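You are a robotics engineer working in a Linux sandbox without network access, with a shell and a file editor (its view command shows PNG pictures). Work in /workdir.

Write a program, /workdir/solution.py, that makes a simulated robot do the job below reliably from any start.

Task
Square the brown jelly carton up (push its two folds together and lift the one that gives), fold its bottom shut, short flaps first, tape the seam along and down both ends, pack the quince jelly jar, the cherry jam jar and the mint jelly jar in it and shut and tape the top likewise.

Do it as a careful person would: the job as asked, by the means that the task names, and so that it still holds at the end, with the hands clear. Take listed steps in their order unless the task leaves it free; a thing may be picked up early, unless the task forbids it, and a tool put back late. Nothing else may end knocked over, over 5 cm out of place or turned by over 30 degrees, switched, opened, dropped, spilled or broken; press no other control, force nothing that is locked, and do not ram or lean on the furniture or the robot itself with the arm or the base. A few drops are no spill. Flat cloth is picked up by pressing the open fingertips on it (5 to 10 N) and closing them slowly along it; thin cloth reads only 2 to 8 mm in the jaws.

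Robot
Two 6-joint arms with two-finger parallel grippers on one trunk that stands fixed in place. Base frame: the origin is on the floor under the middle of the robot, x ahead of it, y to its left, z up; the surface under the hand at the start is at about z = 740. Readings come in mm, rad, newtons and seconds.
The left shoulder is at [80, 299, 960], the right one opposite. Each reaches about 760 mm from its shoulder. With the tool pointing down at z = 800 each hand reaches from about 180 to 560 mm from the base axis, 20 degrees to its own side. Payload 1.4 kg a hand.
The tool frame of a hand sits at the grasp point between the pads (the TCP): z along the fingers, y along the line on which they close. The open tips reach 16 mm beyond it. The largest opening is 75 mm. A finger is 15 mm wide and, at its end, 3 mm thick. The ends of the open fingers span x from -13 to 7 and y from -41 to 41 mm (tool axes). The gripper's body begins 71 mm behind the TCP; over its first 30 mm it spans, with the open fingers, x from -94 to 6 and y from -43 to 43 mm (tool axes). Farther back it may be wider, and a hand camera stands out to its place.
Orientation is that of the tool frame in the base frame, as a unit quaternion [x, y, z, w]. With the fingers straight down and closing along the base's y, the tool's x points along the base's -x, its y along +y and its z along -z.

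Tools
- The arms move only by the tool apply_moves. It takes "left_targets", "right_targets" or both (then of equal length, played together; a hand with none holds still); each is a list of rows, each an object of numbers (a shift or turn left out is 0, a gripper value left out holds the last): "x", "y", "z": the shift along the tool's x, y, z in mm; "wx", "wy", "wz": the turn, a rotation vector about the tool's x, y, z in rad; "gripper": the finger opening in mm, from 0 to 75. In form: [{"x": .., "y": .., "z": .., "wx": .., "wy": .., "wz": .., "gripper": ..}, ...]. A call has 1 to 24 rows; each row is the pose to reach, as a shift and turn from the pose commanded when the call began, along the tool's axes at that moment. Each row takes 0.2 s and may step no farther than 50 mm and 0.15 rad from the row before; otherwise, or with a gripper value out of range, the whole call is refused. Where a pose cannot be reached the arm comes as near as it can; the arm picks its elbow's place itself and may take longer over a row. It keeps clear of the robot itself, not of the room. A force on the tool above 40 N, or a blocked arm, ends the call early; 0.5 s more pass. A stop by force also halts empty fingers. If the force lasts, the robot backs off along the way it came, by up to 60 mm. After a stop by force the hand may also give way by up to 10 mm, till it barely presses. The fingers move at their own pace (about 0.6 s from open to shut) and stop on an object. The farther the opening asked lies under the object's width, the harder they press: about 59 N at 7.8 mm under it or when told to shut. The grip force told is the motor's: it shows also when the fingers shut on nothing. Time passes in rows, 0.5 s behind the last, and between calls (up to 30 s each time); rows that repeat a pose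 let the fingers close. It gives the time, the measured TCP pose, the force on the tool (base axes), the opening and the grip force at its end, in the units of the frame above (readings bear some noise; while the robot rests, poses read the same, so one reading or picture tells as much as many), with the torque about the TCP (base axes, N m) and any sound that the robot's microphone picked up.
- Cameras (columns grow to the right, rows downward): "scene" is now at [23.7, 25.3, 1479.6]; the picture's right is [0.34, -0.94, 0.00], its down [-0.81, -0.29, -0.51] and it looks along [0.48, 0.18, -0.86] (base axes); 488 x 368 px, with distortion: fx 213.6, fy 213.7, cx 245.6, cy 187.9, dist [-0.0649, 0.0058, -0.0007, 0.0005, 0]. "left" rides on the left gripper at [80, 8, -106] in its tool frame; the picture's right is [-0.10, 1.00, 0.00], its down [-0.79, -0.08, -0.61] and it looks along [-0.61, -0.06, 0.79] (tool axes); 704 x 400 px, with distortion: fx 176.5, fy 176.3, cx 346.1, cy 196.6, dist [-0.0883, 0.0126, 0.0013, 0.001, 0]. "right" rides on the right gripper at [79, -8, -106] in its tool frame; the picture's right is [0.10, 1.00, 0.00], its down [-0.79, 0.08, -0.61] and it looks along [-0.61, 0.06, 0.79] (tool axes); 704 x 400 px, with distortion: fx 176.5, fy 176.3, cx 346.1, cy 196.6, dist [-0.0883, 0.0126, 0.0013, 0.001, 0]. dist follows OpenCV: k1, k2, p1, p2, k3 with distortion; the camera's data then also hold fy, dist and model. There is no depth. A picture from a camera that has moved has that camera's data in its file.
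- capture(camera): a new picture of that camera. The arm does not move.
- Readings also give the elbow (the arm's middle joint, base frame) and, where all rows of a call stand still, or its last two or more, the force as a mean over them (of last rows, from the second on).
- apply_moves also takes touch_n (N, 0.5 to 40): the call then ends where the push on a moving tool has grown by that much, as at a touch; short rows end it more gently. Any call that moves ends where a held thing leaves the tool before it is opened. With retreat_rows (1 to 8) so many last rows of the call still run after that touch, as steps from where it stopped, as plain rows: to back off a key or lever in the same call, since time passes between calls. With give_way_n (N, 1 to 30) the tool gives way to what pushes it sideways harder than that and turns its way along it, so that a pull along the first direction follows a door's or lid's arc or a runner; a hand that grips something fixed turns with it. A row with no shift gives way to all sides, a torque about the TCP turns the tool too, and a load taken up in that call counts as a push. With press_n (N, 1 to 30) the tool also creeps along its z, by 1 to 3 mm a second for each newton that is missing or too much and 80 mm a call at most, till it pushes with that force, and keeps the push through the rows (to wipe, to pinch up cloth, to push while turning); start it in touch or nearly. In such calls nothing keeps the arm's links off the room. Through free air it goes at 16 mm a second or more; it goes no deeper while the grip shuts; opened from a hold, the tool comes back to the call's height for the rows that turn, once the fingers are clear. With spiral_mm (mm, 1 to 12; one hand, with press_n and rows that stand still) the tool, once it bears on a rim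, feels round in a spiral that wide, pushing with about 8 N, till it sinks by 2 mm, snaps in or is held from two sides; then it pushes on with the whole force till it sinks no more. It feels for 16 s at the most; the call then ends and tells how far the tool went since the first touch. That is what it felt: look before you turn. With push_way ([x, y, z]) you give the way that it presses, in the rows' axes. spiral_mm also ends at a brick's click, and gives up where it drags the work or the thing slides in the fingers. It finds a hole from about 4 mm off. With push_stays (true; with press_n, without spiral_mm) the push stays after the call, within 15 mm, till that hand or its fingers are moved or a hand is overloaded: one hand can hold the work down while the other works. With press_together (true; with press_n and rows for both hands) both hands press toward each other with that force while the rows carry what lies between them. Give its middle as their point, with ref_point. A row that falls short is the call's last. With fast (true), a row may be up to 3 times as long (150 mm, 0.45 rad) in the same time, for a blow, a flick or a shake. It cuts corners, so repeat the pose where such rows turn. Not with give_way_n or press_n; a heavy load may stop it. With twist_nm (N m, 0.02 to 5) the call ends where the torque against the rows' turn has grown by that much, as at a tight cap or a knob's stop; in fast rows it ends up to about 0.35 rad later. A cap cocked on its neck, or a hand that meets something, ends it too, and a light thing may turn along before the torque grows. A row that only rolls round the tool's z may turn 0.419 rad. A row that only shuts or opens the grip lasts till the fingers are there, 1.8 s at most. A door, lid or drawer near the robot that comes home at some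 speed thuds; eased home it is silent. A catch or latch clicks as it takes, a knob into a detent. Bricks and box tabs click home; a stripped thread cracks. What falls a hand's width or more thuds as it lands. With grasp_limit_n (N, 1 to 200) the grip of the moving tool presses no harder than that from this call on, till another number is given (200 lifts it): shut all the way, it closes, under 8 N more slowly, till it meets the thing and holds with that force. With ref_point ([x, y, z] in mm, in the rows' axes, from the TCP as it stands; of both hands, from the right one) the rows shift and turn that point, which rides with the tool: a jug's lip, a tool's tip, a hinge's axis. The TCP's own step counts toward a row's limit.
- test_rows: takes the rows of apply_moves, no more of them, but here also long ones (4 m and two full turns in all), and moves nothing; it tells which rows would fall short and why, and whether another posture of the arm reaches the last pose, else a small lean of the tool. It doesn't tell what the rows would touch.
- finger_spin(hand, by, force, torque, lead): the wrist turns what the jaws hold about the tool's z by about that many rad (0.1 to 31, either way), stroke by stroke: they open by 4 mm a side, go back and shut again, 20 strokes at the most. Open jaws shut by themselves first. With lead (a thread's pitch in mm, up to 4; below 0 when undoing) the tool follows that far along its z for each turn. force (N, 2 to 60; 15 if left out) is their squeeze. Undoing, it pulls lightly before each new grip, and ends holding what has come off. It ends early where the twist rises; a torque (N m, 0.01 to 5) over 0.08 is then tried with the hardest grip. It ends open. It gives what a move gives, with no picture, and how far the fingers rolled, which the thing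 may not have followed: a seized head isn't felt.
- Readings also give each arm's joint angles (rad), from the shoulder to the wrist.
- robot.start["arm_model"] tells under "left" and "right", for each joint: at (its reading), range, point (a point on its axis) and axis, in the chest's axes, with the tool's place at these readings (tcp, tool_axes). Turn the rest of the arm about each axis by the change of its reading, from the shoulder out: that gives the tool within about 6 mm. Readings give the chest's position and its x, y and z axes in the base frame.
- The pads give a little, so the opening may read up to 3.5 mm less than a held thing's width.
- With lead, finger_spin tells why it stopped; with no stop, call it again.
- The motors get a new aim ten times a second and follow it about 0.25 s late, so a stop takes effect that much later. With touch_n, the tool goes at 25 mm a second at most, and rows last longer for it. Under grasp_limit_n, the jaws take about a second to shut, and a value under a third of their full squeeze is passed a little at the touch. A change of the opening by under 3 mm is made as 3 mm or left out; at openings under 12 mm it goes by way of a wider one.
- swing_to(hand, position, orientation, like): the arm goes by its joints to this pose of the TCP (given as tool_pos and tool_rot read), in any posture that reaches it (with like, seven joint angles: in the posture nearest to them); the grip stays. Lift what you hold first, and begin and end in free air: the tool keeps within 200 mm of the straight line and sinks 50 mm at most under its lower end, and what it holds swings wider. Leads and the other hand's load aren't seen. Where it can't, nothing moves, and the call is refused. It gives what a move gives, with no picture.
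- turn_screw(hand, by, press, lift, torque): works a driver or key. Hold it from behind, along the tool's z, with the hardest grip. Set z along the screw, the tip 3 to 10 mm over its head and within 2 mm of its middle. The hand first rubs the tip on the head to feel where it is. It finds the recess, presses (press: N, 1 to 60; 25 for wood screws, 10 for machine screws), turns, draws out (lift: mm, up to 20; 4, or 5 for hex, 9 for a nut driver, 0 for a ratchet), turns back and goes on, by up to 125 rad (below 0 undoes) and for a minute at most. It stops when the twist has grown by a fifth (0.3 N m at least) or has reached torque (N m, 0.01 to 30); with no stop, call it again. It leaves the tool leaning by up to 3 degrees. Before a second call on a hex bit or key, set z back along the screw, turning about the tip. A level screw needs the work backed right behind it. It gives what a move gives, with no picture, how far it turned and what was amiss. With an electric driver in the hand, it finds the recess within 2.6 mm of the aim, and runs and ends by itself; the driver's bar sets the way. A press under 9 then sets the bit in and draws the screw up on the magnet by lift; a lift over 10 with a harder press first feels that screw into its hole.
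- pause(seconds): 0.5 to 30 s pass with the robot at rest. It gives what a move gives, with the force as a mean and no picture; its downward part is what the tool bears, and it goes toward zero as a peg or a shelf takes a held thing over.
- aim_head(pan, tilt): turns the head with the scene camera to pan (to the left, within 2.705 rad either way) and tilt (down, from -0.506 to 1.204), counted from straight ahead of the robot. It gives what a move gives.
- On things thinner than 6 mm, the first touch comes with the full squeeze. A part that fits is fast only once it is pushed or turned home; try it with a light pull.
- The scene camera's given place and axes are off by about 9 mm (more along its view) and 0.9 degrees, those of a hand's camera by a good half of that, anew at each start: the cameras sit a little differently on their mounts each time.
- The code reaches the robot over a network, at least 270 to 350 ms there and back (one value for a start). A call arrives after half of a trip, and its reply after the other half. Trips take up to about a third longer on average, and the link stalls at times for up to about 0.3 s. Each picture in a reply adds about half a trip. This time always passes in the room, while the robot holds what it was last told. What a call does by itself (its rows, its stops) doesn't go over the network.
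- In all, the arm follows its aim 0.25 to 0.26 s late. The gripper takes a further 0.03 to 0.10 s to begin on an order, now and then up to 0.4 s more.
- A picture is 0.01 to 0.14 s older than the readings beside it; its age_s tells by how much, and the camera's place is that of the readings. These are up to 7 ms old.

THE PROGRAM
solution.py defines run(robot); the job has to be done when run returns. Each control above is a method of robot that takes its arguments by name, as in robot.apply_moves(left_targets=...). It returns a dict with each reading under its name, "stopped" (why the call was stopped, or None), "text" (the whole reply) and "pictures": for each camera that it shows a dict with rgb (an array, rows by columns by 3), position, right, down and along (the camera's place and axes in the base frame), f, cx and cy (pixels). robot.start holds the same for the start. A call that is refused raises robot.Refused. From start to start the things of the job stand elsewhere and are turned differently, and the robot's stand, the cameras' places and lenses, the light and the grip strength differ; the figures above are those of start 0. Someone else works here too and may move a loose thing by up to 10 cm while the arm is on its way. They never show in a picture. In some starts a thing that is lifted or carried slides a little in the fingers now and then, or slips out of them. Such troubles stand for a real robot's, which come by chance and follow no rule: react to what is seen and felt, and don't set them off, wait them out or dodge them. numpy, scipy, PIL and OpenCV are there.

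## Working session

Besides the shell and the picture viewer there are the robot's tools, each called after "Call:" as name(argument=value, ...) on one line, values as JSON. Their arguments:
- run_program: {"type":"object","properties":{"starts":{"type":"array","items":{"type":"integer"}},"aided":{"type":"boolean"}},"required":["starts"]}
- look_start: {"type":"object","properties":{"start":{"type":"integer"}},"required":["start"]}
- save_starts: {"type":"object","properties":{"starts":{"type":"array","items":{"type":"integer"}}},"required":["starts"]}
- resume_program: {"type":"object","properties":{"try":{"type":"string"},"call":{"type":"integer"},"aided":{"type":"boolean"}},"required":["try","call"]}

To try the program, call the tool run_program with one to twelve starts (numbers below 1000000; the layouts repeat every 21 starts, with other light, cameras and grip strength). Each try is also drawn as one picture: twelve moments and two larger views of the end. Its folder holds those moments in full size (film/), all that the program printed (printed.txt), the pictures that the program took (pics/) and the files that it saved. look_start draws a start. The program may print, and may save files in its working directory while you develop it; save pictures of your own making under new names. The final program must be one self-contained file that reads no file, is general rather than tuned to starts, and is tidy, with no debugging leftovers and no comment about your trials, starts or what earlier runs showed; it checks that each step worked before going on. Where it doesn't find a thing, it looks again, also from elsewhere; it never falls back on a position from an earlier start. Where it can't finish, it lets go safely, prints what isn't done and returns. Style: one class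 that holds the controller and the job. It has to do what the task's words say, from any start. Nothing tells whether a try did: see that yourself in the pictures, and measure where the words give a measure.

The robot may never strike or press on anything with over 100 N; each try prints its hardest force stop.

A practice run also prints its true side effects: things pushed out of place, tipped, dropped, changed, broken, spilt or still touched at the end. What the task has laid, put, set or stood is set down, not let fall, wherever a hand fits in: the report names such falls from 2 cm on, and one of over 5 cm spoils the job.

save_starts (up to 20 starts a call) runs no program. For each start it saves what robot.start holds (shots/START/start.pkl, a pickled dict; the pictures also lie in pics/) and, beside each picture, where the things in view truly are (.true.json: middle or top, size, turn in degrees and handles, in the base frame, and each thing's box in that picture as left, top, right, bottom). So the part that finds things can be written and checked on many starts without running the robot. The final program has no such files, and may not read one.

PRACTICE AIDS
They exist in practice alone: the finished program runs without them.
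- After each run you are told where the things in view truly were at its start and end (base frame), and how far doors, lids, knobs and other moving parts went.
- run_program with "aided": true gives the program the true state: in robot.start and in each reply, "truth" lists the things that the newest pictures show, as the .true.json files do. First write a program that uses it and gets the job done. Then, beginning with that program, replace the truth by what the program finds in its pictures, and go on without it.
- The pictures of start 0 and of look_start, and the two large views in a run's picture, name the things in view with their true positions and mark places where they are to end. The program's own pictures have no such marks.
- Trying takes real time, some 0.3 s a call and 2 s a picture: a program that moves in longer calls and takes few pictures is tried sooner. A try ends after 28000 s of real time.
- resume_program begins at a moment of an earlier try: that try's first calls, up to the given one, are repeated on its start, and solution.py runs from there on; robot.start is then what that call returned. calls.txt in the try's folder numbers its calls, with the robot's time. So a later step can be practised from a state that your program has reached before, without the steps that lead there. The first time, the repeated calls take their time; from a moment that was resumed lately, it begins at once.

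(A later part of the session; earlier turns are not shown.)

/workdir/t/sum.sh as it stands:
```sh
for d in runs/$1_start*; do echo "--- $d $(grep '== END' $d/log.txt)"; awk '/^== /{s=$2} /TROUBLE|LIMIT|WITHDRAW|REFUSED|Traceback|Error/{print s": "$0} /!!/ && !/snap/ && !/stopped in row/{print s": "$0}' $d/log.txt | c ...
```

Call:
run_program(starts=[150,151,152,153,154,155,156,157,158,159,169,170], aided=true)

```text
start 150: the program ran to its end; ended at 1200 s after 632 calls; force stops 0; side effects: none; picture: runs/089_start150/film.png
truly, at the start (base frame, mm): quince jelly jar middle [329.0, -117.0, 776.0], turned -61.0 degrees; brown jelly carton inside top [461.0, -137.0, 818.0], turned -83.0 degrees; cherry jam jar middle [556.0, 61.0, 776.0], turned -54.0 degrees; mint jelly jar middle [435.0, -468.0, 776.0], turned -85.0 degrees; brown jelly carton left bottom flap middle [416.0, -108.0, 748.0], turned to 0.0 degrees (shut 90.0, open 0.0); brown jelly carton back bottom flap middle [436.0, -292.0, 751.0], turned to 0.0 degrees (shut 90.0, open 0.0); brown jelly carton front bottom flap middle [417.0, -143.0, 742.0], turned to 0.0 degrees (shut 90.0, open 0.0); brown jelly carton left wall middle [501.0, -97.0, 748.0], turned to 2.0 degrees (shut 90.0, open 0.0); brown jelly carton back wall middle [524.0, -280.0, 751.0], turned to 178.0 degrees (shut 90.0, open 0.0); brown jelly carton left top flap middle [585.0, -86.0, 748.0], turned to 0.0 degrees (shut 90.0, open 0.0); brown jelly carton back top flap middle [612.0, -269.0, 751.0], turned to 0.0 degrees (shut 90.0, open 0.0)
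truly, at the end (base frame, mm): brown jelly carton middle [407.0, -57.0, 792.0], turned 150.0 degrees; blue tape gun middle [540.0, -613.0, 769.0], turned 10.0 degrees; brown jelly carton right wall middle [345.0, 66.0, 792.0], turned to 87.4 degrees (shut 90.0, open 0.0); brown jelly carton right top flap middle [379.0, 49.0, 839.0], turned to 90.0 degrees (shut 90.0, open 0.0)
truly, parts that move: brown jelly carton left bottom flap turns from 90 (shut) to 0 (open) degrees: 0 at the start, 0 to 155.7 on the way, 89.8 at the end; brown jelly carton back bottom flap turns from 90 (shut) to 0 (open) degrees: 0 at the start, -1.5 to 90.4 on the way, 90 at the end; brown jelly carton front bottom flap turns from 90 (shut) to 0 (open) degrees: 0 at the start, -1.5 to 90.4 on the way, 90 at the end; brown jelly carton left wall turns from 90 (shut) to 0 (open) degrees: 2 at the start, 2 to 135 on the way, 87.4 at the end; brown jelly carton back wall turns from 90 (shut) to 0 (open) degrees: 178 at the start, 45 to 178 on the way, 92.6 at the end; brown jelly carton left top flap turns from 90 (shut) to 0 (open) degrees: 0 at the start, 0 to 159.1 on the way, 95 at the end; brown jelly carton back top flap turns from 90 (shut) to 0 (open) degrees: 0 at the start, -0.6 to 90.3 on the way, 90.3 at the end; brown jelly carton front top flap turns from 90 (shut) to 0 (open) degrees: 0 at the start, -4.4 to 90.4 on the way, 90.3 at the end

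start 151: the program ran to its end; ended at 1213 s after 612 calls; force stops 0; side effects: none; picture: runs/089_start151/film.png
truly, at the start (base frame, mm): quince jelly jar middle [346.0, 211.0, 776.0], turned 163.0 degrees; brown jelly carton inside top [494.0, 168.0, 818.0], turned -124.0 degrees; cherry jam jar middle [486.0, 344.0, 776.0], turned 60.0 degrees; mint jelly jar middle [514.0, -170.0, 776.0], turned -66.0 degrees; brown jelly carton back bottom flap middle [373.0, 69.0, 751.0], turned to 0.0 degrees (shut 90.0, open 0.0); brown jelly carton back wall middle [446.0, 19.0, 751.0], turned to 178.0 degrees (shut 90.0, open 0.0); brown jelly carton front bottom flap middle [457.0, 193.0, 742.0], turned to 0.0 degrees (shut 90.0, open 0.0); brown jelly carton left bottom flap middle [480.0, 219.0, 748.0], turned to 0.0 degrees (shut 90.0, open 0.0); brown jelly carton back top flap middle [520.0, -31.0, 751.0], turned to 0.0 degrees (shut 90.0, open 0.0); brown jelly carton left wall middle [550.0, 172.0, 748.0], turned to 2.0 degrees (shut 90.0, open 0.0); brown jelly carton left top flap middle [621.0, 124.0, 748.0], turned to 0.0 degrees (shut 90.0, open 0.0)
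truly, at the end (base frame, mm): brown jelly carton middle [405.0, -59.0, 792.0], turned 150.0 degrees; blue tape gun middle [587.0, -303.0, 769.0], turned 10.0 degrees; brown jelly carton right wall middle [343.0, 65.0, 792.0], turned to 87.4 degrees (shut 90.0, open 0.0); brown jelly carton right top flap middle [377.0, 47.0, 839.0], turned to 90.0 degrees (shut 90.0, open 0.0)
truly, parts that move: brown jelly carton back bottom flap turns from 90 (shut) to 0 (open) degrees: 0 at the start, 0 to 90.4 on the way, 90 at the end; brown jelly carton back wall turns from 90 (shut) to 0 (open) degrees: 178 at the start, 45 to 178 on the way, 92.6 at the end; brown jelly carton front bottom flap turns from 90 (shut) to 0 (open) degrees: 0 at the start, 0 to 90.4 on the way, 90 at the end; brown jelly carton left bottom flap turns from 90 (shut) to 0 (open) degrees: 0 at the start, 0 to 155.7 on the way, 89.8 at the end; brown jelly carton back top flap turns from 90 (shut) to 0 (open) degrees: 0 at the start, -1.1 to 90.3 on the way, 90.3 at the end; brown jelly carton left wall turns from 90 (shut) to 0 (open) degrees: 2 at the start, 2 to 135 on the way, 87.4 at the end; brown jelly carton left top flap turns from 90 (shut) to 0 (open) degrees: 0 at the start, 0 to 159 on the way, 95 at the end; brown jelly carton front top flap turns from 90 (shut) to 0 (open) degrees: 0 at the start, -4.9 to 90.4 on the way, 90.3 at the end

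start 152: the program ran to its end; ended at 1170 s after 570 calls; force stops 0; side effects: none; picture: runs/089_start152/film.png
truly, at the start (base frame, mm): quince jelly jar middle [434.0, 376.0, 776.0], turned 106.0 degrees; brown jelly carton inside top [440.0, 136.0, 818.0], turned -110.0 degrees; cherry jam jar middle [568.0, 309.0, 776.0], turned 116.0 degrees; mint jelly jar middle [321.0, -145.0, 776.0], turned 28.0 degrees; brown jelly carton back bottom flap middle [346.0, 11.0, 751.0], turned to 0.0 degrees (shut 90.0, open 0.0); brown jelly carton back wall middle [429.0, -20.0, 751.0], turned to 178.0 degrees (shut 90.0, open 0.0); brown jelly carton left bottom flap middle [414.0, 183.0, 748.0], turned to 0.0 degrees (shut 90.0, open 0.0); brown jelly carton front bottom flap middle [398.0, 152.0, 742.0], turned to 0.0 degrees (shut 90.0, open 0.0); brown jelly carton left wall middle [494.0, 154.0, 748.0], turned to 2.0 degrees (shut 90.0, open 0.0); brown jelly carton back top flap middle [512.0, -51.0, 751.0], turned to 0.0 degrees (shut 90.0, open 0.0); brown jelly carton left top flap middle [573.0, 124.0, 748.0], turned to 0.0 degrees (shut 90.0, open 0.0)
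truly, at the end (base frame, mm): brown jelly carton middle [416.0, -68.0, 792.0], turned 150.0 degrees; blue tape gun middle [543.0, -360.0, 769.0], turned 10.0 degrees; brown jelly carton right wall middle [354.0, 56.0, 792.0], turned to 87.4 degrees (shut 90.0, open 0.0); brown jelly carton right top flap middle [388.0, 38.0, 839.0], turned to 90.0 degrees (shut 90.0, open 0.0)
truly, parts that move: brown jelly carton back bottom flap turns from 90 (shut) to 0 (open) degrees: 0 at the start, 0 to 90.4 on the way, 90 at the end; brown jelly carton back wall turns from 90 (shut) to 0 (open) degrees: 178 at the start, 45 to 178 on the way, 92.6 at the end; brown jelly carton left bottom flap turns from 90 (shut) to 0 (open) degrees: 0 at the start, 0 to 156.8 on the way, 90.4 at the end; brown jelly carton front bottom flap turns from 90 (shut) to 0 (open) degrees: 0 at the start, 0 to 90.4 on the way, 90 at the end; brown jelly carton left wall turns from 90 (shut) to 0 (open) degrees: 2 at the start, 2 to 135 on the way, 87.4 at the end; brown jelly carton back top flap turns from 90 (shut) to 0 (open) degrees: 0 at the start, -1.5 to 90.3 on the way, 90.3 at the end; brown jelly carton left top flap turns from 90 (shut) to 0 (open) degrees: 0 at the start, 0 to 159.6 on the way, 95.4 at the end; brown jelly carton front top flap turns from 90 (shut) to 0 (open) degrees: 0 at the start, -3.7 to 90.4 on the way, 90.2 at the end

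start 153: the program ran to its end; ended at 1145 s after 574 calls; force stops 0; side effects: none; picture: runs/089_start153/film.png
truly, at the start (base frame, mm): quince jelly jar middle [517.0, 249.0, 776.0], turned 7.0 degrees; brown jelly carton inside top [435.0, 36.0, 818.0], turned -104.0 degrees; cherry jam jar middle [635.0, -6.0, 776.0], turned -33.0 degrees; mint jelly jar middle [336.0, -267.0, 776.0], turned -78.0 degrees; brown jelly carton back bottom flap middle [356.0, -99.0, 751.0], turned to 0.0 degrees (shut 90.0, open 0.0); brown jelly carton back wall middle [442.0, -121.0, 751.0], turned to 178.0 degrees (shut 90.0, open 0.0); brown jelly carton left bottom flap middle [404.0, 80.0, 748.0], turned to 0.0 degrees (shut 90.0, open 0.0); brown jelly carton front bottom flap middle [392.0, 46.0, 742.0], turned to 0.0 degrees (shut 90.0, open 0.0); brown jelly carton back top flap middle [528.0, -142.0, 751.0], turned to 0.0 degrees (shut 90.0, open 0.0); brown jelly carton left wall middle [487.0, 59.0, 748.0], turned to 2.0 degrees (shut 90.0, open 0.0); brown jelly carton front top flap middle [564.0, 3.0, 742.0], turned to 0.0 degrees (shut 90.0, open 0.0); brown jelly carton left top flap middle [569.0, 38.0, 748.0], turned to 0.0 degrees (shut 90.0, open 0.0); blue tape gun middle [539.0, -406.0, 769.0], turned 10.0 degrees
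truly, at the end (base frame, mm): brown jelly carton middle [415.0, -59.0, 792.0], turned 150.0 degrees; blue tape gun middle [538.0, -406.0, 769.0], turned 10.0 degrees; brown jelly carton right wall middle [353.0, 65.0, 792.0], turned to 87.4 degrees (shut 90.0, open 0.0); brown jelly carton right top flap middle [387.0, 47.0, 839.0], turned to 90.0 degrees (shut 90.0, open 0.0)
truly, parts that move: brown jelly carton back bottom flap turns from 90 (shut) to 0 (open) degrees: 0 at the start, 0 to 90.4 on the way, 90 at the end; brown jelly carton back wall turns from 90 (shut) to 0 (open) degrees: 178 at the start, 45 to 178 on the way, 92.6 at the end; brown jelly carton left bottom flap turns from 90 (shut) to 0 (open) degrees: 0 at the start, 0 to 155.9 on the way, 89.9 at the end; brown jelly carton front bottom flap turns from 90 (shut) to 0 (open) degrees: 0 at the start, 0 to 90.4 on the way, 90 at the end; brown jelly carton back top flap turns from 90 (shut) to 0 (open) degrees: 0 at the start, -1.1 to 90.3 on the way, 90.3 at the end; brown jelly carton left wall turns from 90 (shut) to 0 (open) degrees: 2 at the start, 2 to 135 on the way, 87.4 at the end; brown jelly carton front top flap turns from 90 (shut) to 0 (open) degrees: 0 at the start, -4.1 to 90.4 on the way, 90.2 at the end; brown jelly carton left top flap turns from 90 (shut) to 0 (open) degrees: 0 at the start, 0 to 159.1 on the way, 95.1 at the end

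start 154: the program ran to its end; ended at 1163 s after 586 calls; force stops 0; side effects: none; picture: runs/089_start154/film.png
truly, at the start (base frame, mm): quince jelly jar middle [488.0, 300.0, 776.0], turned 70.0 degrees; brown jelly carton inside top [430.0, 1.0, 818.0], turned -58.0 degrees; cherry jam jar middle [666.0, 246.0, 776.0], turned 106.0 degrees; mint jelly jar middle [383.0, -269.0, 776.0], turned 15.0 degrees; brown jelly carton left bottom flap middle [378.0, 10.0, 748.0], turned to 0.0 degrees (shut 90.0, open 0.0); brown jelly carton front bottom flap middle [393.0, -22.0, 742.0], turned to 0.0 degrees (shut 90.0, open 0.0); brown jelly carton left wall middle [450.0, 55.0, 748.0], turned to 2.0 degrees (shut 90.0, open 0.0); brown jelly carton back bottom flap middle [472.0, -149.0, 751.0], turned to 0.0 degrees (shut 90.0, open 0.0); brown jelly carton left top flap middle [522.0, 99.0, 748.0], turned to 0.0 degrees (shut 90.0, open 0.0); brown jelly carton back wall middle [547.0, -103.0, 751.0], turned to 178.0 degrees (shut 90.0, open 0.0); brown jelly carton back top flap middle [623.0, -56.0, 751.0], turned to 0.0 degrees (shut 90.0, open 0.0); blue tape gun middle [539.0, -406.0, 769.0], turned 10.0 degrees
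truly, at the end (base frame, mm): brown jelly carton middle [402.0, -62.0, 792.0], turned 150.0 degrees; blue tape gun middle [542.0, -406.0, 769.0], turned 10.0 degrees; brown jelly carton right wall middle [342.0, 62.0, 792.0], turned to 87.4 degrees (shut 90.0, open 0.0); brown jelly carton right top flap middle [375.0, 44.0, 839.0], turned to 90.0 degrees (shut 90.0, open 0.0)
truly, parts that move: brown jelly carton left bottom flap turns from 90 (shut) to 0 (open) degrees: 0 at the start, 0 to 155.3 on the way, 89.7 at the end; brown jelly carton front bottom flap turns from 90 (shut) to 0 (open) degrees: 0 at the start, 0 to 90.4 on the way, 90 at the end; brown jelly carton left wall turns from 90 (shut) to 0 (open) degrees: 2 at the start, 2 to 135 on the way, 87.4 at the end; brown jelly carton back bottom flap turns from 90 (shut) to 0 (open) degrees: 0 at the start, 0 to 90.4 on the way, 90 at the end; brown jelly carton left top flap turns from 90 (shut) to 0 (open) degrees: 0 at the start, 0 to 159.8 on the way, 95.5 at the end; brown jelly carton back wall turns from 90 (shut) to 0 (open) degrees: 178 at the start, 45 to 178 on the way, 92.6 at the end; brown jelly carton back top flap turns from 90 (shut) to 0 (open) degrees: 0 at the start, -1.5 to 90.3 on the way, 90.3 at the end; brown jelly carton front top flap turns from 90 (shut) to 0 (open) degrees: 0 at the start, -3.4 to 90.4 on the way, 90.3 at the end

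start 155: the program ran to its end; ended at 1188 s after 615 calls; force stops 0; side effects: none; picture: runs/089_start155/film.png
truly, at the start (base frame, mm): quince jelly jar middle [499.0, 202.0, 776.0], turned 34.0 degrees; brown jelly carton inside top [414.0, -8.0, 818.0], turned -112.0 degrees; cherry jam jar middle [639.0, 112.0, 776.0], turned 85.0 degrees; mint jelly jar middle [588.0, -303.0, 776.0], turned -22.0 degrees; brown jelly carton back bottom flap middle [318.0, -131.0, 751.0], turned to 0.0 degrees (shut 90.0, open 0.0); brown jelly carton right bottom flap middle [309.0, -165.0, 744.0], turned to -0.0 degrees (shut 90.0, open 0.0); brown jelly carton back wall middle [401.0, -164.0, 751.0], turned to 178.0 degrees (shut 90.0, open 0.0); brown jelly carton front bottom flap middle [373.0, 8.0, 742.0], turned to 0.0 degrees (shut 90.0, open 0.0); brown jelly carton left bottom flap middle [390.0, 40.0, 748.0], turned to 0.0 degrees (shut 90.0, open 0.0); brown jelly carton back top flap middle [483.0, -196.0, 751.0], turned to 0.0 degrees (shut 90.0, open 0.0); brown jelly carton left wall middle [469.0, 9.0, 748.0], turned to 2.0 degrees (shut 90.0, open 0.0); brown jelly carton left top flap middle [548.0, -23.0, 748.0], turned to 0.0 degrees (shut 90.0, open 0.0)
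truly, at the end (base frame, mm): brown jelly carton middle [414.0, -59.0, 792.0], turned 150.0 degrees; blue tape gun middle [530.0, -507.0, 769.0], turned 9.0 degrees; brown jelly carton right wall middle [353.0, 65.0, 792.0], turned to 87.4 degrees (shut 90.0, open 0.0); brown jelly carton right top flap middle [387.0, 47.0, 839.0], turned to 90.0 degrees (shut 90.0, open 0.0)
truly, parts that move: brown jelly carton back bottom flap turns from 90 (shut) to 0 (open) degrees: 0 at the start, 0 to 90.4 on the way, 90 at the end; brown jelly carton right bottom flap turns from 90 (shut) to 0 (open) degrees: -0 at the start, -0 to 154.7 on the way, 89.7 at the end; brown jelly carton back wall turns from 90 (shut) to 0 (open) degrees: 178 at the start, 45 to 178 on the way, 92.6 at the end; brown jelly carton front bottom flap turns from 90 (shut) to 0 (open) degrees: 0 at the start, 0 to 90.4 on the way, 90 at the end; brown jelly carton left bottom flap turns from 90 (shut) to 0 (open) degrees: 0 at the start, 0 to 153.1 on the way, 89.7 at the end; brown jelly carton back top flap turns from 90 (shut) to 0 (open) degrees: 0 at the start, -1 to 90.3 on the way, 90.3 at the end; brown jelly carton left wall turns from 90 (shut) to 0 (open) degrees: 2 at the start, 2 to 135 on the way, 87.4 at the end; brown jelly carton left top flap turns from 90 (shut) to 0 (open) degrees: 0 at the start, 0 to 160.2 on the way, 95.7 at the end

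start 156: the program ran to its end; ended at 845 s after 443 calls; force stops 0; side effects: none; picture: runs/089_start156/film.png
truly, at the start (base frame, mm): quince jelly jar middle [501.0, 48.0, 776.0], turned 147.0 degrees; brown jelly carton inside top [521.0, -200.0, 818.0], turned -127.0 degrees; cherry jam jar middle [308.0, -180.0, 776.0], turned -93.0 degrees; mint jelly jar middle [299.0, -549.0, 776.0], turned -31.0 degrees; brown jelly carton right bottom flap middle [377.0, -323.0, 744.0], turned to -0.0 degrees (shut 90.0, open 0.0); brown jelly carton back bottom flap middle [395.0, -293.0, 751.0], turned to 0.0 degrees (shut 90.0, open 0.0); brown jelly carton back wall middle [465.0, -347.0, 751.0], turned to 178.0 degrees (shut 90.0, open 0.0); brown jelly carton back top flap middle [536.0, -400.0, 751.0], turned to 0.0 degrees (shut 90.0, open 0.0); brown jelly carton front bottom flap middle [486.0, -173.0, 742.0], turned to 0.0 degrees (shut 90.0, open 0.0); brown jelly carton left bottom flap middle [510.0, -148.0, 748.0], turned to 0.0 degrees (shut 90.0, open 0.0); brown jelly carton left wall middle [578.0, -199.0, 748.0], turned to 2.0 degrees (shut 90.0, open 0.0); brown jelly carton left top flap middle [645.0, -251.0, 748.0], turned to 0.0 degrees (shut 90.0, open 0.0); blue tape gun middle [539.0, -706.0, 769.0], turned 10.0 degrees
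truly, at the end (base frame, mm): quince jelly jar middle [400.0, -525.0, 776.0], turned 76.0 degrees; brown jelly carton inside top [373.0, -5.0, 818.0], turned -90.0 degrees; cherry jam jar middle [245.0, -448.0, 776.0], turned -158.0 degrees; mint jelly jar middle [299.0, -549.0, 776.0], turned -31.0 degrees; brown jelly carton right bottom flap middle [332.0, -117.0, 818.0], turned to -0.0 degrees (shut 90.0, open 0.0); brown jelly carton left bottom flap middle [333.0, 107.0, 819.0], turned to 0.0 degrees (shut 90.0, open 0.0); blue tape gun middle [526.0, -590.0, 769.0], turned 29.0 degrees; brown jelly carton right wall middle [417.0, -117.0, 819.0], turned to 89.7 degrees (shut 90.0, open 0.0); brown jelly carton left wall middle [418.0, 107.0, 819.0], turned to 89.7 degrees (shut 90.0, open 0.0); brown jelly carton left top flap middle [503.0, 106.0, 819.0], turned to -0.0 degrees (shut 90.0, open 0.0); brown jelly carton right top flap middle [502.0, -117.0, 818.0], turned to -0.0 degrees (shut 90.0, open 0.0); brown jelly carton back bottom flap middle [329.0, -5.0, 895.0], turned to 0.1 degrees (shut 90.0, open 0.0)
truly, parts that move: brown jelly carton right bottom flap turns from 90 (shut) to 0 (open) degrees: -0 at the start, -0 to -0 on the way, -0 at the end; brown jelly carton back bottom flap turns from 90 (shut) to 0 (open) degrees: 0 at the start, 0 to 0.1 on the way, 0.1 at the end; brown jelly carton back wall turns from 90 (shut) to 0 (open) degrees: 178 at the start, 45 to 178 on the way, 90.3 at the end; brown jelly carton back top flap turns from 90 (shut) to 0 (open) degrees: 0 at the start, 0 to 0 on the way, 0 at the end; brown jelly carton front bottom flap turns from 90 (shut) to 0 (open) degrees: 0 at the start, 0 to 2.5 on the way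, 1.2 at the end; brown jelly carton left bottom flap turns from 90 (shut) to 0 (open) degrees: 0 at the start, 0 to 0 on the way, 0 at the end; brown jelly carton left wall turns from 90 (shut) to 0 (open) degrees: 2 at the start, 2 to 135 on the way, 89.7 at the end; brown jelly carton left top flap turns from 90 (shut) to 0 (open) degrees: 0 at the start, 0 to 0 on the way, -0 at the end
Not done turn it bottom up the carton has not turned

start 157: the program ran to its end; ended at 1477 s after 708 calls; force stops 0; side effects: none; picture: runs/089_start157/film.png
truly, at the start (base frame, mm): quince jelly jar middle [367.0, 50.0, 776.0], turned 95.0 degrees; brown jelly carton inside top [463.0, 188.0, 818.0], turned -62.0 degrees; cherry jam jar middle [517.0, 378.0, 776.0], turned -54.0 degrees; mint jelly jar middle [451.0, -70.0, 776.0], turned 66.0 degrees; brown jelly carton left bottom flap middle [411.0, 200.0, 748.0], turned to 0.0 degrees (shut 90.0, open 0.0); brown jelly carton left wall middle [486.0, 239.0, 748.0], turned to 2.0 degrees (shut 90.0, open 0.0); brown jelly carton front bottom flap middle [424.0, 167.0, 742.0], turned to 0.0 degrees (shut 90.0, open 0.0); brown jelly carton left top flap middle [561.0, 279.0, 748.0], turned to 0.0 degrees (shut 90.0, open 0.0); brown jelly carton back bottom flap middle [494.0, 34.0, 751.0], turned to 0.0 degrees (shut 90.0, open 0.0); brown jelly carton back wall middle [572.0, 76.0, 751.0], turned to 178.0 degrees (shut 90.0, open 0.0); brown jelly carton right bottom flap middle [514.0, 5.0, 744.0], turned to -0.0 degrees (shut 90.0, open 0.0); brown jelly carton back top flap middle [651.0, 117.0, 751.0], turned to 0.0 degrees (shut 90.0, open 0.0)
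truly, at the end (base frame, mm): brown jelly carton middle [426.0, -53.0, 792.0], turned 150.0 degrees; brown jelly carton right wall middle [365.0, 71.0, 792.0], turned to 87.4 degrees (shut 90.0, open 0.0); brown jelly carton right top flap middle [398.0, 54.0, 839.0], turned to 90.0 degrees (shut 90.0, open 0.0)
truly, parts that move: brown jelly carton left bottom flap turns from 90 (shut) to 0 (open) degrees: 0 at the start, 0 to 154.1 on the way, 89.7 at the end; brown jelly carton left wall turns from 90 (shut) to 0 (open) degrees: 2 at the start, 2 to 135 on the way, 87.4 at the end; brown jelly carton front bottom flap turns from 90 (shut) to 0 (open) degrees: 0 at the start, 0 to 90.4 on the way, 90 at the end; brown jelly carton left top flap turns from 90 (shut) to 0 (open) degrees: 0 at the start, 0 to 160 on the way, 95.7 at the end; brown jelly carton back bottom flap turns from 90 (shut) to 0 (open) degrees: 0 at the start, 0 to 90.4 on the way, 90 at the end; brown jelly carton back wall turns from 90 (shut) to 0 (open) degrees: 178 at the start, 45 to 178 on the way, 92.6 at the end; brown jelly carton right bottom flap turns from 90 (shut) to 0 (open) degrees: -0 at the start, -0 to 155.2 on the way, 89.7 at the end; brown jelly carton back top flap turns from 90 (shut) to 0 (open) degrees: 0 at the start, -0.9 to 90.3 on the way, 90.3 at the end

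start 158: the program ran to its end; ended at 1559 s after 772 calls; force stops 0; side effects: none; picture: runs/089_start158/film.png
truly, at the start (base frame, mm): quince jelly jar middle [514.0, -2.0, 776.0], turned -115.0 degrees; brown jelly carton inside top [548.0, -180.0, 818.0], turned -152.0 degrees; cherry jam jar middle [689.0, -18.0, 776.0], turned 92.0 degrees; mint jelly jar middle [401.0, -95.0, 776.0], turned -78.0 degrees; brown jelly carton right bottom flap middle [366.0, -230.0, 744.0], turned to -0.0 degrees (shut 90.0, open 0.0); brown jelly carton back bottom flap middle [395.0, -210.0, 751.0], turned to 0.0 degrees (shut 90.0, open 0.0); brown jelly carton back wall middle [436.0, -289.0, 751.0], turned to 178.0 degrees (shut 90.0, open 0.0); brown jelly carton front bottom flap middle [528.0, -141.0, 742.0], turned to 0.0 degrees (shut 90.0, open 0.0); brown jelly carton back top flap middle [478.0, -368.0, 751.0], turned to 0.0 degrees (shut 90.0, open 0.0); brown jelly carton left bottom flap middle [561.0, -128.0, 748.0], turned to 0.0 degrees (shut 90.0, open 0.0); brown jelly carton left wall middle [600.0, -203.0, 748.0], turned to 2.0 degrees (shut 90.0, open 0.0); blue tape gun middle [306.0, -527.0, 769.0], turned -35.0 degrees; brown jelly carton left top flap middle [640.0, -278.0, 748.0], turned to 0.0 degrees (shut 90.0, open 0.0)
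truly, at the end (base frame, mm): brown jelly carton middle [437.0, -91.0, 792.0], turned 149.0 degrees; blue tape gun middle [307.0, -528.0, 769.0], turned -35.0 degrees; brown jelly carton front top flap middle [456.0, -58.0, 843.0], turned to 90.2 degrees (shut 90.0, open 0.0); brown jelly carton right wall middle [377.0, 34.0, 792.0], turned to 87.4 degrees (shut 90.0, open 0.0)
truly, parts that move: brown jelly carton right bottom flap turns from 90 (shut) to 0 (open) degrees: -0 at the start, -0 to 155.9 on the way, 89.7 at the end; brown jelly carton back bottom flap turns from 90 (shut) to 0 (open) degrees: 0 at the start, -0.9 to 90.4 on the way, 90 at the end; brown jelly carton back wall turns from 90 (shut) to 0 (open) degrees: 178 at the start, 45 to 178 on the way, 92.6 at the end; brown jelly carton front bottom flap turns from 90 (shut) to 0 (open) degrees: 0 at the start, -1 to 90.4 on the way, 90 at the end; brown jelly carton back top flap turns from 90 (shut) to 0 (open) degrees: 0 at the start, -1.3 to 90.3 on the way, 90.3 at the end; brown jelly carton left bottom flap turns from 90 (shut) to 0 (open) degrees: 0 at the start, 0 to 156.1 on the way, 89.9 at the end; brown jelly carton left wall turns from 90 (shut) to 0 (open) degrees: 2 at the start, 2 to 135 on the way, 87.4 at the end; brown jelly carton left top flap turns from 90 (shut) to 0 (open) degrees: 0 at the start, 0 to 159.8 on the way, 95.4 at the end

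start 159: the program ran to its end; ended at 1234 s after 623 calls; force stops 0; side effects: none; picture: runs/089_start159/film.png
truly, at the start (base frame, mm): quince jelly jar middle [760.0, 237.0, 776.0], turned -120.0 degrees; brown jelly carton inside top [537.0, 10.0, 818.0], turned 163.0 degrees; cherry jam jar middle [544.0, 261.0, 776.0], turned -121.0 degrees; mint jelly jar middle [490.0, -302.0, 776.0], turned 164.0 degrees; brown jelly carton back top flap middle [355.0, -74.0, 751.0], turned to 0.0 degrees (shut 90.0, open 0.0); brown jelly carton back bottom flap middle [406.0, 96.0, 751.0], turned to 0.0 degrees (shut 90.0, open 0.0); brown jelly carton back wall middle [380.0, 11.0, 751.0], turned to 178.0 degrees (shut 90.0, open 0.0); brown jelly carton front top flap middle [498.0, -117.0, 742.0], turned to 0.0 degrees (shut 90.0, open 0.0); brown jelly carton left top flap middle [533.0, -124.0, 748.0], turned to 0.0 degrees (shut 90.0, open 0.0); brown jelly carton left wall middle [557.0, -43.0, 748.0], turned to 2.0 degrees (shut 90.0, open 0.0); brown jelly carton left bottom flap middle [582.0, 39.0, 748.0], turned to 0.0 degrees (shut 90.0, open 0.0)
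truly, at the end (base frame, mm): brown jelly carton middle [414.0, -69.0, 792.0], turned 149.0 degrees; blue tape gun middle [582.0, -459.0, 769.0], turned 10.0 degrees; brown jelly carton right wall middle [355.0, 56.0, 792.0], turned to 87.4 degrees (shut 90.0, open 0.0); brown jelly carton right top flap middle [388.0, 38.0, 839.0], turned to 90.0 degrees (shut 90.0, open 0.0)
truly, parts that move: brown jelly carton back top flap turns from 90 (shut) to 0 (open) degrees: 0 at the start, -1 to 90.3 on the way, 90.3 at the end; brown jelly carton back bottom flap turns from 90 (shut) to 0 (open) degrees: 0 at the start, 0 to 90.4 on the way, 90 at the end; brown jelly carton back wall turns from 90 (shut) to 0 (open) degrees: 178 at the start, 45 to 178 on the way, 92.6 at the end; brown jelly carton front top flap turns from 90 (shut) to 0 (open) degrees: 0 at the start, -3.6 to 90.4 on the way, 90.3 at the end; brown jelly carton left top flap turns from 90 (shut) to 0 (open) degrees: 0 at the start, 0 to 159.2 on the way, 95.1 at the end; brown jelly carton left wall turns from 90 (shut) to 0 (open) degrees: 2 at the start, 2 to 135 on the way, 87.4 at the end; brown jelly carton left bottom flap turns from 90 (shut) to 0 (open) degrees: 0 at the start, 0 to 157.2 on the way, 90.6 at the end; brown jelly carton front bottom flap turns from 90 (shut) to 0 (open) degrees: 0 at the start, 0 to 90.4 on the way, 90 at the end

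start 169: the program ran to its end; ended at 1082 s after 577 calls; force stops 0; side effects: none; picture: runs/089_start169/film.png
truly, at the start (base frame, mm): brown jelly carton middle [520.0, -138.0, 742.0], turned -90.0 degrees; quince jelly jar middle [481.0, 163.0, 776.0], turned 170.0 degrees; brown jelly carton inside top [476.0, -138.0, 818.0], turned -90.0 degrees; cherry jam jar middle [571.0, 134.0, 776.0], turned -19.0 degrees; mint jelly jar middle [349.0, -183.0, 776.0], turned -81.0 degrees; brown jelly carton front bottom flap middle [431.0, -138.0, 742.0], turned to 0.0 degrees (shut 90.0, open 0.0); brown jelly carton left bottom flap middle [435.0, -103.0, 748.0], turned to 0.0 degrees (shut 90.0, open 0.0); brown jelly carton back bottom flap middle [432.0, -288.0, 751.0], turned to 0.0 degrees (shut 90.0, open 0.0); brown jelly carton left wall middle [520.0, -102.0, 748.0], turned to 2.0 degrees (shut 90.0, open 0.0); brown jelly carton back wall middle [521.0, -287.0, 751.0], turned to 178.0 degrees (shut 90.0, open 0.0); brown jelly carton left top flap middle [605.0, -102.0, 748.0], turned to 0.0 degrees (shut 90.0, open 0.0); brown jelly carton front top flap middle [609.0, -137.0, 742.0], turned to 0.0 degrees (shut 90.0, open 0.0); brown jelly carton back top flap middle [610.0, -287.0, 751.0], turned to 0.0 degrees (shut 90.0, open 0.0)
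truly, at the end (base frame, mm): brown jelly carton middle [374.0, -57.0, 866.0], turned -32.0 degrees; quince jelly jar middle [228.0, -613.0, 776.0], turned 75.0 degrees; brown jelly carton inside top [414.0, 8.0, 911.0], turned -32.0 degrees; cherry jam jar middle [607.0, 341.0, 776.0], turned 3.0 degrees; mint jelly jar middle [271.0, -520.0, 776.0], turned -148.0 degrees; brown jelly carton left wall middle [322.0, 66.0, 866.0], turned to 87.4 degrees (shut 90.0, open 0.0); brown jelly carton left bottom flap middle [354.0, 44.0, 911.0], turned to 92.8 degrees (shut 90.0, open 0.0); brown jelly carton front bottom flap middle [390.0, -31.0, 940.0], turned to 53.3 degrees (shut 90.0, open 0.0); brown jelly carton back bottom flap middle [444.0, 44.0, 940.0], turned to 53.3 degrees (shut 90.0, open 0.0); brown jelly carton back wall middle [460.0, 70.0, 866.0], turned to 92.6 degrees (shut 90.0, open 0.0); brown jelly carton left top flap middle [322.0, 66.0, 782.0], turned to 0.0 degrees (shut 90.0, open 0.0); brown jelly carton front top flap middle [374.0, -56.0, 778.0], turned to 0.8 degrees (shut 90.0, open 0.0)
truly, parts that move: brown jelly carton front bottom flap turns from 90 (shut) to 0 (open) degrees: 0 at the start, 0 to 90.4 on the way, 53.3 at the end; brown jelly carton left bottom flap turns from 90 (shut) to 0 (open) degrees: 0 at the start, 0 to 155.5 on the way, 92.8 at the end; brown jelly carton back bottom flap turns from 90 (shut) to 0 (open) degrees: 0 at the start, 0 to 90.4 on the way, 53.3 at the end; brown jelly carton left wall turns from 90 (shut) to 0 (open) degrees: 2 at the start, 2 to 135 on the way, 87.4 at the end; brown jelly carton back wall turns from 90 (shut) to 0 (open) degrees: 178 at the start, 45 to 178 on the way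, 92.6 at the end; brown jelly carton left top flap turns from 90 (shut) to 0 (open) degrees: 0 at the start, 0 to 0 on the way, 0 at the end; brown jelly carton front top flap turns from 90 (shut) to 0 (open) degrees: 0 at the start, 0 to 0.8 on the way, 0.8 at the end; brown jelly carton back top flap turns from 90 (shut) to 0 (open) degrees: 0 at the start, -0.1 to 0.3 on the way, 0.3 at the end
Not done shut and tape the bottom no hand reaches there

start 170: the program ran to its end; ended at 1162 s after 572 calls; force stops 0; side effects: none; picture: runs/089_start170/film.png
truly, at the start (base frame, mm): quince jelly jar middle [328.0, 112.0, 776.0], turned 173.0 degrees; brown jelly carton inside top [431.0, 179.0, 818.0], turned -62.0 degrees; cherry jam jar middle [430.0, 440.0, 776.0], turned 23.0 degrees; mint jelly jar middle [641.0, -50.0, 776.0], turned -101.0 degrees; brown jelly carton left bottom flap middle [379.0, 192.0, 748.0], turned to 0.0 degrees (shut 90.0, open 0.0); brown jelly carton front bottom flap middle [392.0, 159.0, 742.0], turned to 0.0 degrees (shut 90.0, open 0.0); brown jelly carton left wall middle [455.0, 231.0, 748.0], turned to 2.0 degrees (shut 90.0, open 0.0); brown jelly carton back bottom flap middle [462.0, 26.0, 751.0], turned to 0.0 degrees (shut 90.0, open 0.0); brown jelly carton left top flap middle [530.0, 270.0, 748.0], turned to 0.0 degrees (shut 90.0, open 0.0); brown jelly carton front top flap middle [550.0, 241.0, 742.0], turned to 0.0 degrees (shut 90.0, open 0.0); brown jelly carton back wall middle [540.0, 67.0, 751.0], turned to 178.0 degrees (shut 90.0, open 0.0); brown jelly carton back top flap middle [619.0, 108.0, 751.0], turned to 0.0 degrees (shut 90.0, open 0.0)
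truly, at the end (base frame, mm): brown jelly carton middle [418.0, -42.0, 792.0], turned 150.0 degrees; brown jelly carton right wall middle [357.0, 83.0, 792.0], turned to 87.4 degrees (shut 90.0, open 0.0); brown jelly carton right top flap middle [391.0, 65.0, 839.0], turned to 90.0 degrees (shut 90.0, open 0.0); brown jelly carton back top flap middle [470.0, 61.0, 843.0], turned to 90.3 degrees (shut 90.0, open 0.0); brown jelly carton back wall middle [489.0, 94.0, 792.0], turned to 92.6 degrees (shut 90.0, open 0.0)
truly, parts that move: brown jelly carton left bottom flap turns from 90 (shut) to 0 (open) degrees: 0 at the start, 0 to 156.1 on the way, 89.9 at the end; brown jelly carton front bottom flap turns from 90 (shut) to 0 (open) degrees: 0 at the start, 0 to 90.4 on the way, 90 at the end; brown jelly carton left wall turns from 90 (shut) to 0 (open) degrees: 2 at the start, 2 to 135 on the way, 87.4 at the end; brown jelly carton back bottom flap turns from 90 (shut) to 0 (open) degrees: 0 at the start, 0 to 90.4 on the way, 90 at the end; brown jelly carton left top flap turns from 90 (shut) to 0 (open) degrees: 0 at the start, 0 to 159.4 on the way, 95.2 at the end; brown jelly carton front top flap turns from 90 (shut) to 0 (open) degrees: 0 at the start, -2.2 to 90.4 on the way, 90.2 at the end; brown jelly carton back wall turns from 90 (shut) to 0 (open) degrees: 178 at the start, 45 to 178 on the way, 92.6 at the end; brown jelly carton back top flap turns from 90 (shut) to 0 (open) degrees: 0 at the start, -1 to 90.3 on the way, 90.3 at the end
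```

```bash
cd /workdir; bash t/sum.sh 089 170 7
```

```text
--- runs/089_start150 == END call 632 t=1200
    flaps [94. 98.] flaps [92. 88.] hub_shift [ 2.9 0.5 -2.5] taped 1.0 taped 0.9166666666666666 taped 1.0 flaps [64. 92.] flaps [88. 82.] hub_shift [ 7.5 0.4 -0.6] taped 1.0 taped 1.0 taped 1.0
--- runs/089_start151 == END call 612 t=1212
    flaps [90. 96.] flaps [84. 88.] hub_shift [ 0.7 -0.2 4.4] taped 1.0 taped 1.0 taped 1.0 flaps [62. 94.] flaps [86. 84.] hub_shift [ 2. -0.2 2.5] taped 1.0 taped 1.0 taped 1.0
--- runs/089_start152 == END call 570 t=1169
    flaps [96. 94.] flaps [94. 90.] hub_shift [0.4 1.9 0.9] taped 1.0 taped 1.0 taped 1.0 flaps [58. 92.] flaps [86. 86.] hub_shift [2.5 1.5 2.2] taped 1.0 taped 1.0 taped 1.0
--- runs/089_start153 == END call 574 t=1144
    flaps [94. 84.] flaps [96. 90.] hub_shift [3.5 0.3 0.6] taped 1.0 taped 1.0 taped 1.0 flaps [60. 94.] flaps [88. 86.] hub_shift [2.5 1. 1.8] taped 1.0 taped 1.0 taped 1.0
--- runs/089_start154 == END call 586 t=1162
13: TROUBLE #375 stopped in row 9 (left hand): the arm was blocked; the commanded pose is now the measured one ['pack:1515', 'shift_jar:1452', 'put_jar:1430', 'put:1126',
    flaps [108. 84.] flaps [96. 98.] hub_shift [2.2 0.1 0.8] taped 1.0 taped 1.0 taped 1.0 flaps [62. 94.] flaps [88. 82.] hub_shift [ 0.9 0.2 -0.4] taped 1.0 taped 1.0 taped 1.0
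--- runs/089_start155 == END call 615 t=1188
    flaps [92. 96.] flaps [94. 88.] hub_shift [ 1.9 1. -1.8] taped 1.0 taped 1.0 taped 1.0 flaps [60. 94.] flaps [ 88. 100.] hub_shift [ 2.6 1.2 -4.9] taped 1.0 taped 1.0 taped 1.0
--- runs/089_start156 == END call 443 t=845
8: TROUBLE #309 the carton has not turned ['stand_up:1730']
8: TROUBLE #331 the carton has not turned ['stand_up:1730']
8: TROUBLE #353 the carton has not turned ['stand_up:1730']
8: TROUBLE #375 the carton has not turned ['stand_up:1730']
8: TROUBLE #397 the carton has not turned ['stand_up:1730']
8: TROUBLE #419 the carton has not turned ['stand_up:1730']
8: TROUBLE #441 the carton has not turned ['stand_up:1730']
   
--- runs/089_start157 == END call 708 t=1476
4: TROUBLE #155 the grip missed ['slide:1574', 'take_stock:1389', 'find_jars:2269', 'find_jars:1358', 'right_jar:1472', 'pick:2278', 'pick:1109']
11:   LIMIT -0.02 left 3 [453.3 103.5 935. ]
14: TROUBLE #478 stopped in row 6 (left hand): the held thing left the tool; the commanded pose is now the measured one ['pack:1526', 'travel:1078', 'play:2292', 'play:96
    flaps [92. 94.] flaps [94. 94.] hub_shift [ 7. 0.5 -3.2] taped 1.0 taped 1.0 taped 1.0 flaps [60. 94.] flaps [88. 84.] hub_shift [ 3.4 0.2 -6.9] taped 1.0 taped 1.0 taped 1.0
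--- runs/089_start158 == END call 772 t=1559
8:   LIMIT -0.03 right 3 [ 415.4 -154.2  909.9]
11:   LIMIT -0.07 right 3 [ 446.  -120.1  930.3]
    flaps [92. 96.] flaps [96. 90.] hub_shift [1.5 0. 2. ] taped 1.0 taped 1.0 taped 1.0 flaps [62. 92.] flaps [88. 82.] hub_shift [0.4 0. 1. ] taped 1.0 taped 1.0 taped 1.0
--- runs/089_start159 == END call 623 t=1233
    flaps [94. 96.] flaps [96. 88.] hub_shift [ 3.3 -0.2 -0.6] taped 1.0 taped 1.0 taped 1.0 flaps [62. 94.] flaps [90. 86.] hub_shift [ 1.6 -0.7 0.3] taped 1.0 taped 1.0 taped 1.0
--- runs/089_start169 == END call 577 t=1082
4: TROUBLE #85 stopped in row 4 (right hand): the held thing left the tool; the commanded pose is now the measured one ['slide:1574', 'take_stock:1391', 'clear_jars:1499'
4: TROUBLE #118 the grip missed ['slide:1574', 'take_stock:1391', 'clear_jars:1499', 'shift_jar:1451', 'take_jar:1425', 'pick:2278', 'pick:1109']
10: TROUBLE #362 stopped in row 7 (right hand): the held thing left the tool; the commanded pose is now the measured one ['seal:2047', 'tape:2079', 'travel:1078', 'play:2
10: TROUBLE #416 no hand reaches there ['seal:2041', 'carry_gun:2003', 'fetch_gun:1916', 'swivel_gun:1931', 'best:1614']
10: TROUBLE #436 no hand reaches there ['seal:2041', 'carry_gun:2003', 'fetch_gun:1916', 'swivel_gun:1931', 'best:1614']
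10: TROUBLE #456 no hand reaches there ['seal:2041', 'carry_gun:2003', 'fetch_gun:1916', 'swivel_gun:1931', 'best:1614']
10: TROUBLE #529 the tape gun is not to be seen ['seal:2041', 'carry_gun:1998', 'find_gun:2275', 'find_gun:1383']
    flaps [94. 82.] flaps [82. 86.]
--- runs/089_start170 == END call 572 t=1161
    flaps [92. 96.] flaps [94. 88.] hub_shift [1.9 1.6 1.1] taped 1.0 taped 1.0 taped 1.0 flaps [58. 92.] flaps [86. 82.] hub_shift [2.9 1.7 2.1] taped 1.0 taped 1.0 taped 1.0
```

```bash
cd /workdir; grep "site" runs/089_start156/log.txt; sed -n '/== 7/,$p' runs/089_start156/log.txt | grep -v " lag " | cut -c1-200 | head -24; echo; sed -n '/== 10/,$p' runs/089_start169/log.txt | grep -v " lag " | cut -c1-230 | head -40
```

```text
  site [0. 0. 0.]
== 7 square the carton up call 242 t=433 cpu=21
  #243 jars quin[ 847.  -300.2] cher[ 240.8 -442.2] mint[ 294.4 -541.4] | quin[ 400 -525  776] cher[ 245 -448  776] mint[ 299 -549  776] blue[ 526 -590  769]y29
  #251 gun [ 526. -582.  769.] 32 1 | blue[ 526 -590  769]y29
  #261 gun [ 523. -581.  769.] 30 1 | blue[ 526 -590  769]y29
  fit 0.96 [411.  -22.2 268.8   2. ]
  fit 0.75 [415.8  63.6 268.5  88.9]
  #290 measure scene 0.87 lying [414.3  18.4 267.9  88.5] | true [420.3  15.2 818.6] 267.8 open 90 tilt 0 
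== 8 turn it bottom up call 290 t=513 cpu=25
  #309 measure scene 0.90 lying [408.   -0.3 270.6  89. ] | true [413.9  -2.  818.8] 90.1 open 89 tilt 0 
TROUBLE #309 the carton has not turned ['stand_up:1730']
TROUBLE #331 the carton has not turned ['stand_up:1730']
TROUBLE #353 the carton has not turned ['stand_up:1730']
TROUBLE #375 the carton has not turned ['stand_up:1730']
  #386 gun [ 521. -578.  769.] 30 1 | blue[ 526 -590  769]y29
TROUBLE #397 the carton has not turned ['stand_up:1730']
  #408 gun [ 527. -582.  769.] 30 1 | blue[ 526 -590  769]y29
TROUBLE #419 the carton has not turned ['stand_up:1730']
TROUBLE #441 the carton has not turned ['stand_up:1730']
== END call 443 t=845

== 10 shut and tape the bottom call 321 t=608 cpu=23
  #333 measure scene 0.85 stilted [430.7   5.4 152.6  91.8] | true [422.5   7.  866.3] 152.6 open 87 tilt 0 fb=1 lb=92
  flaps [82. 86.] true [421.9   6.3 866.3] 153.4 open 87 tilt 0 fb=90 rb=92 bb=90 lb=92
  #355 pick right [ 487.7 -625.8  764. ] z [0.3, 0.17, -0.94] | quin[ 228 -613  776] mint[ 271 -520  776] blue[ 514 -586  769]y30
    width 21.8
   !! #362 apply_moves stopped in row 7 (right hand): the held thing left the tool; the commanded pose is now the measured one ['heard: thud', 'stopped in row 7 (right hand): the held thing left the tool; the commanded pose is now
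TROUBLE #362 stopped in row 7 (right hand): the held thing left the tool; the commanded pose is now the measured one ['seal:2047', 'tape:2079', 'travel:1078', 'play:2292', 'play:965']
  #370 measure scene 0.85 stilted [425.1   6.3 147.9  92.5] | true [416.4   6.6 866.3] 148.2 open 87 tilt 0 fb=53 bb=53 lb=92
  #370 jars quin[ 233.2 -614. ] cher[611.6 336.2] mint[ 277.9 -518. ] | quin[ 228 -613  776] cher[607 341 776] mint[ 271 -520  776]
  #407 gun [ 740. -124.  769.] 159 1 | mint[ 271 -520  776]
TROUBLE #416 no hand reaches there ['seal:2041', 'carry_gun:2003', 'fetch_gun:1916', 'swivel_gun:1931', 'best:1614']
  #436 gun [ 765. -128.  769.] 145 1 | mint[ 271 -520  776]
TROUBLE #436 no hand reaches there ['seal:2041', 'carry_gun:2003', 'fetch_gun:1916', 'swivel_gun:1931', 'best:1614']
  #439 jars quin[ 234.2 -626.5] cher[611.8 336.2] mint[ 277.9 -518. ] | quin[ 228 -613  776] cher[607 341 776] mint[ 271 -520  776]
  #447 gun [ 738. -124.  769.] 157 1 | mint[ 271 -520  776]
  #456 gun [ 743. -128.  769.] 152 1 | mint[ 271 -520  776]
TROUBLE #456 no hand reaches there ['seal:2041', 'carry_gun:2003', 'fetch_gun:1916', 'swivel_gun:1931', 'best:1614']
  #459 jars quin[ 232.9 -613.9] cher[611.8 336.2] mint[ 277.9 -518. ] | quin[ 228 -613  776] cher[607 341 776] mint[ 271 -520  776]
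  #467 gun [ 733. -124.  769.] 159 1 | mint[ 271 -520  776]
TROUBLE #529 the tape gun is not to be seen ['seal:2041', 'carry_gun:1998', 'find_gun:2275', 'find_gun:1383']
  #550 gun [ 761. -125.  769.] 150 1 | mint[ 271 -520  776]
TROUBLE #550 no hand reaches there ['seal:2041', 'carry_gun:2003', 'fetch_gun:1916', 'swivel_gun:1931', 'best:1614']
  #561 gun [ 738. -127.  769.] 159 1 | mint[ 271 -520  776]
  #575 gun [ 739. -124.  769.] 157 1 | mint[ 271 -520  776]
TROUBLE #575 no hand reaches there ['seal:2041', 'carry_gun:2003', 'fetch_gun:1916', 'swivel_gun:1931', 'best:1614']
== END call 577 t=1082
```

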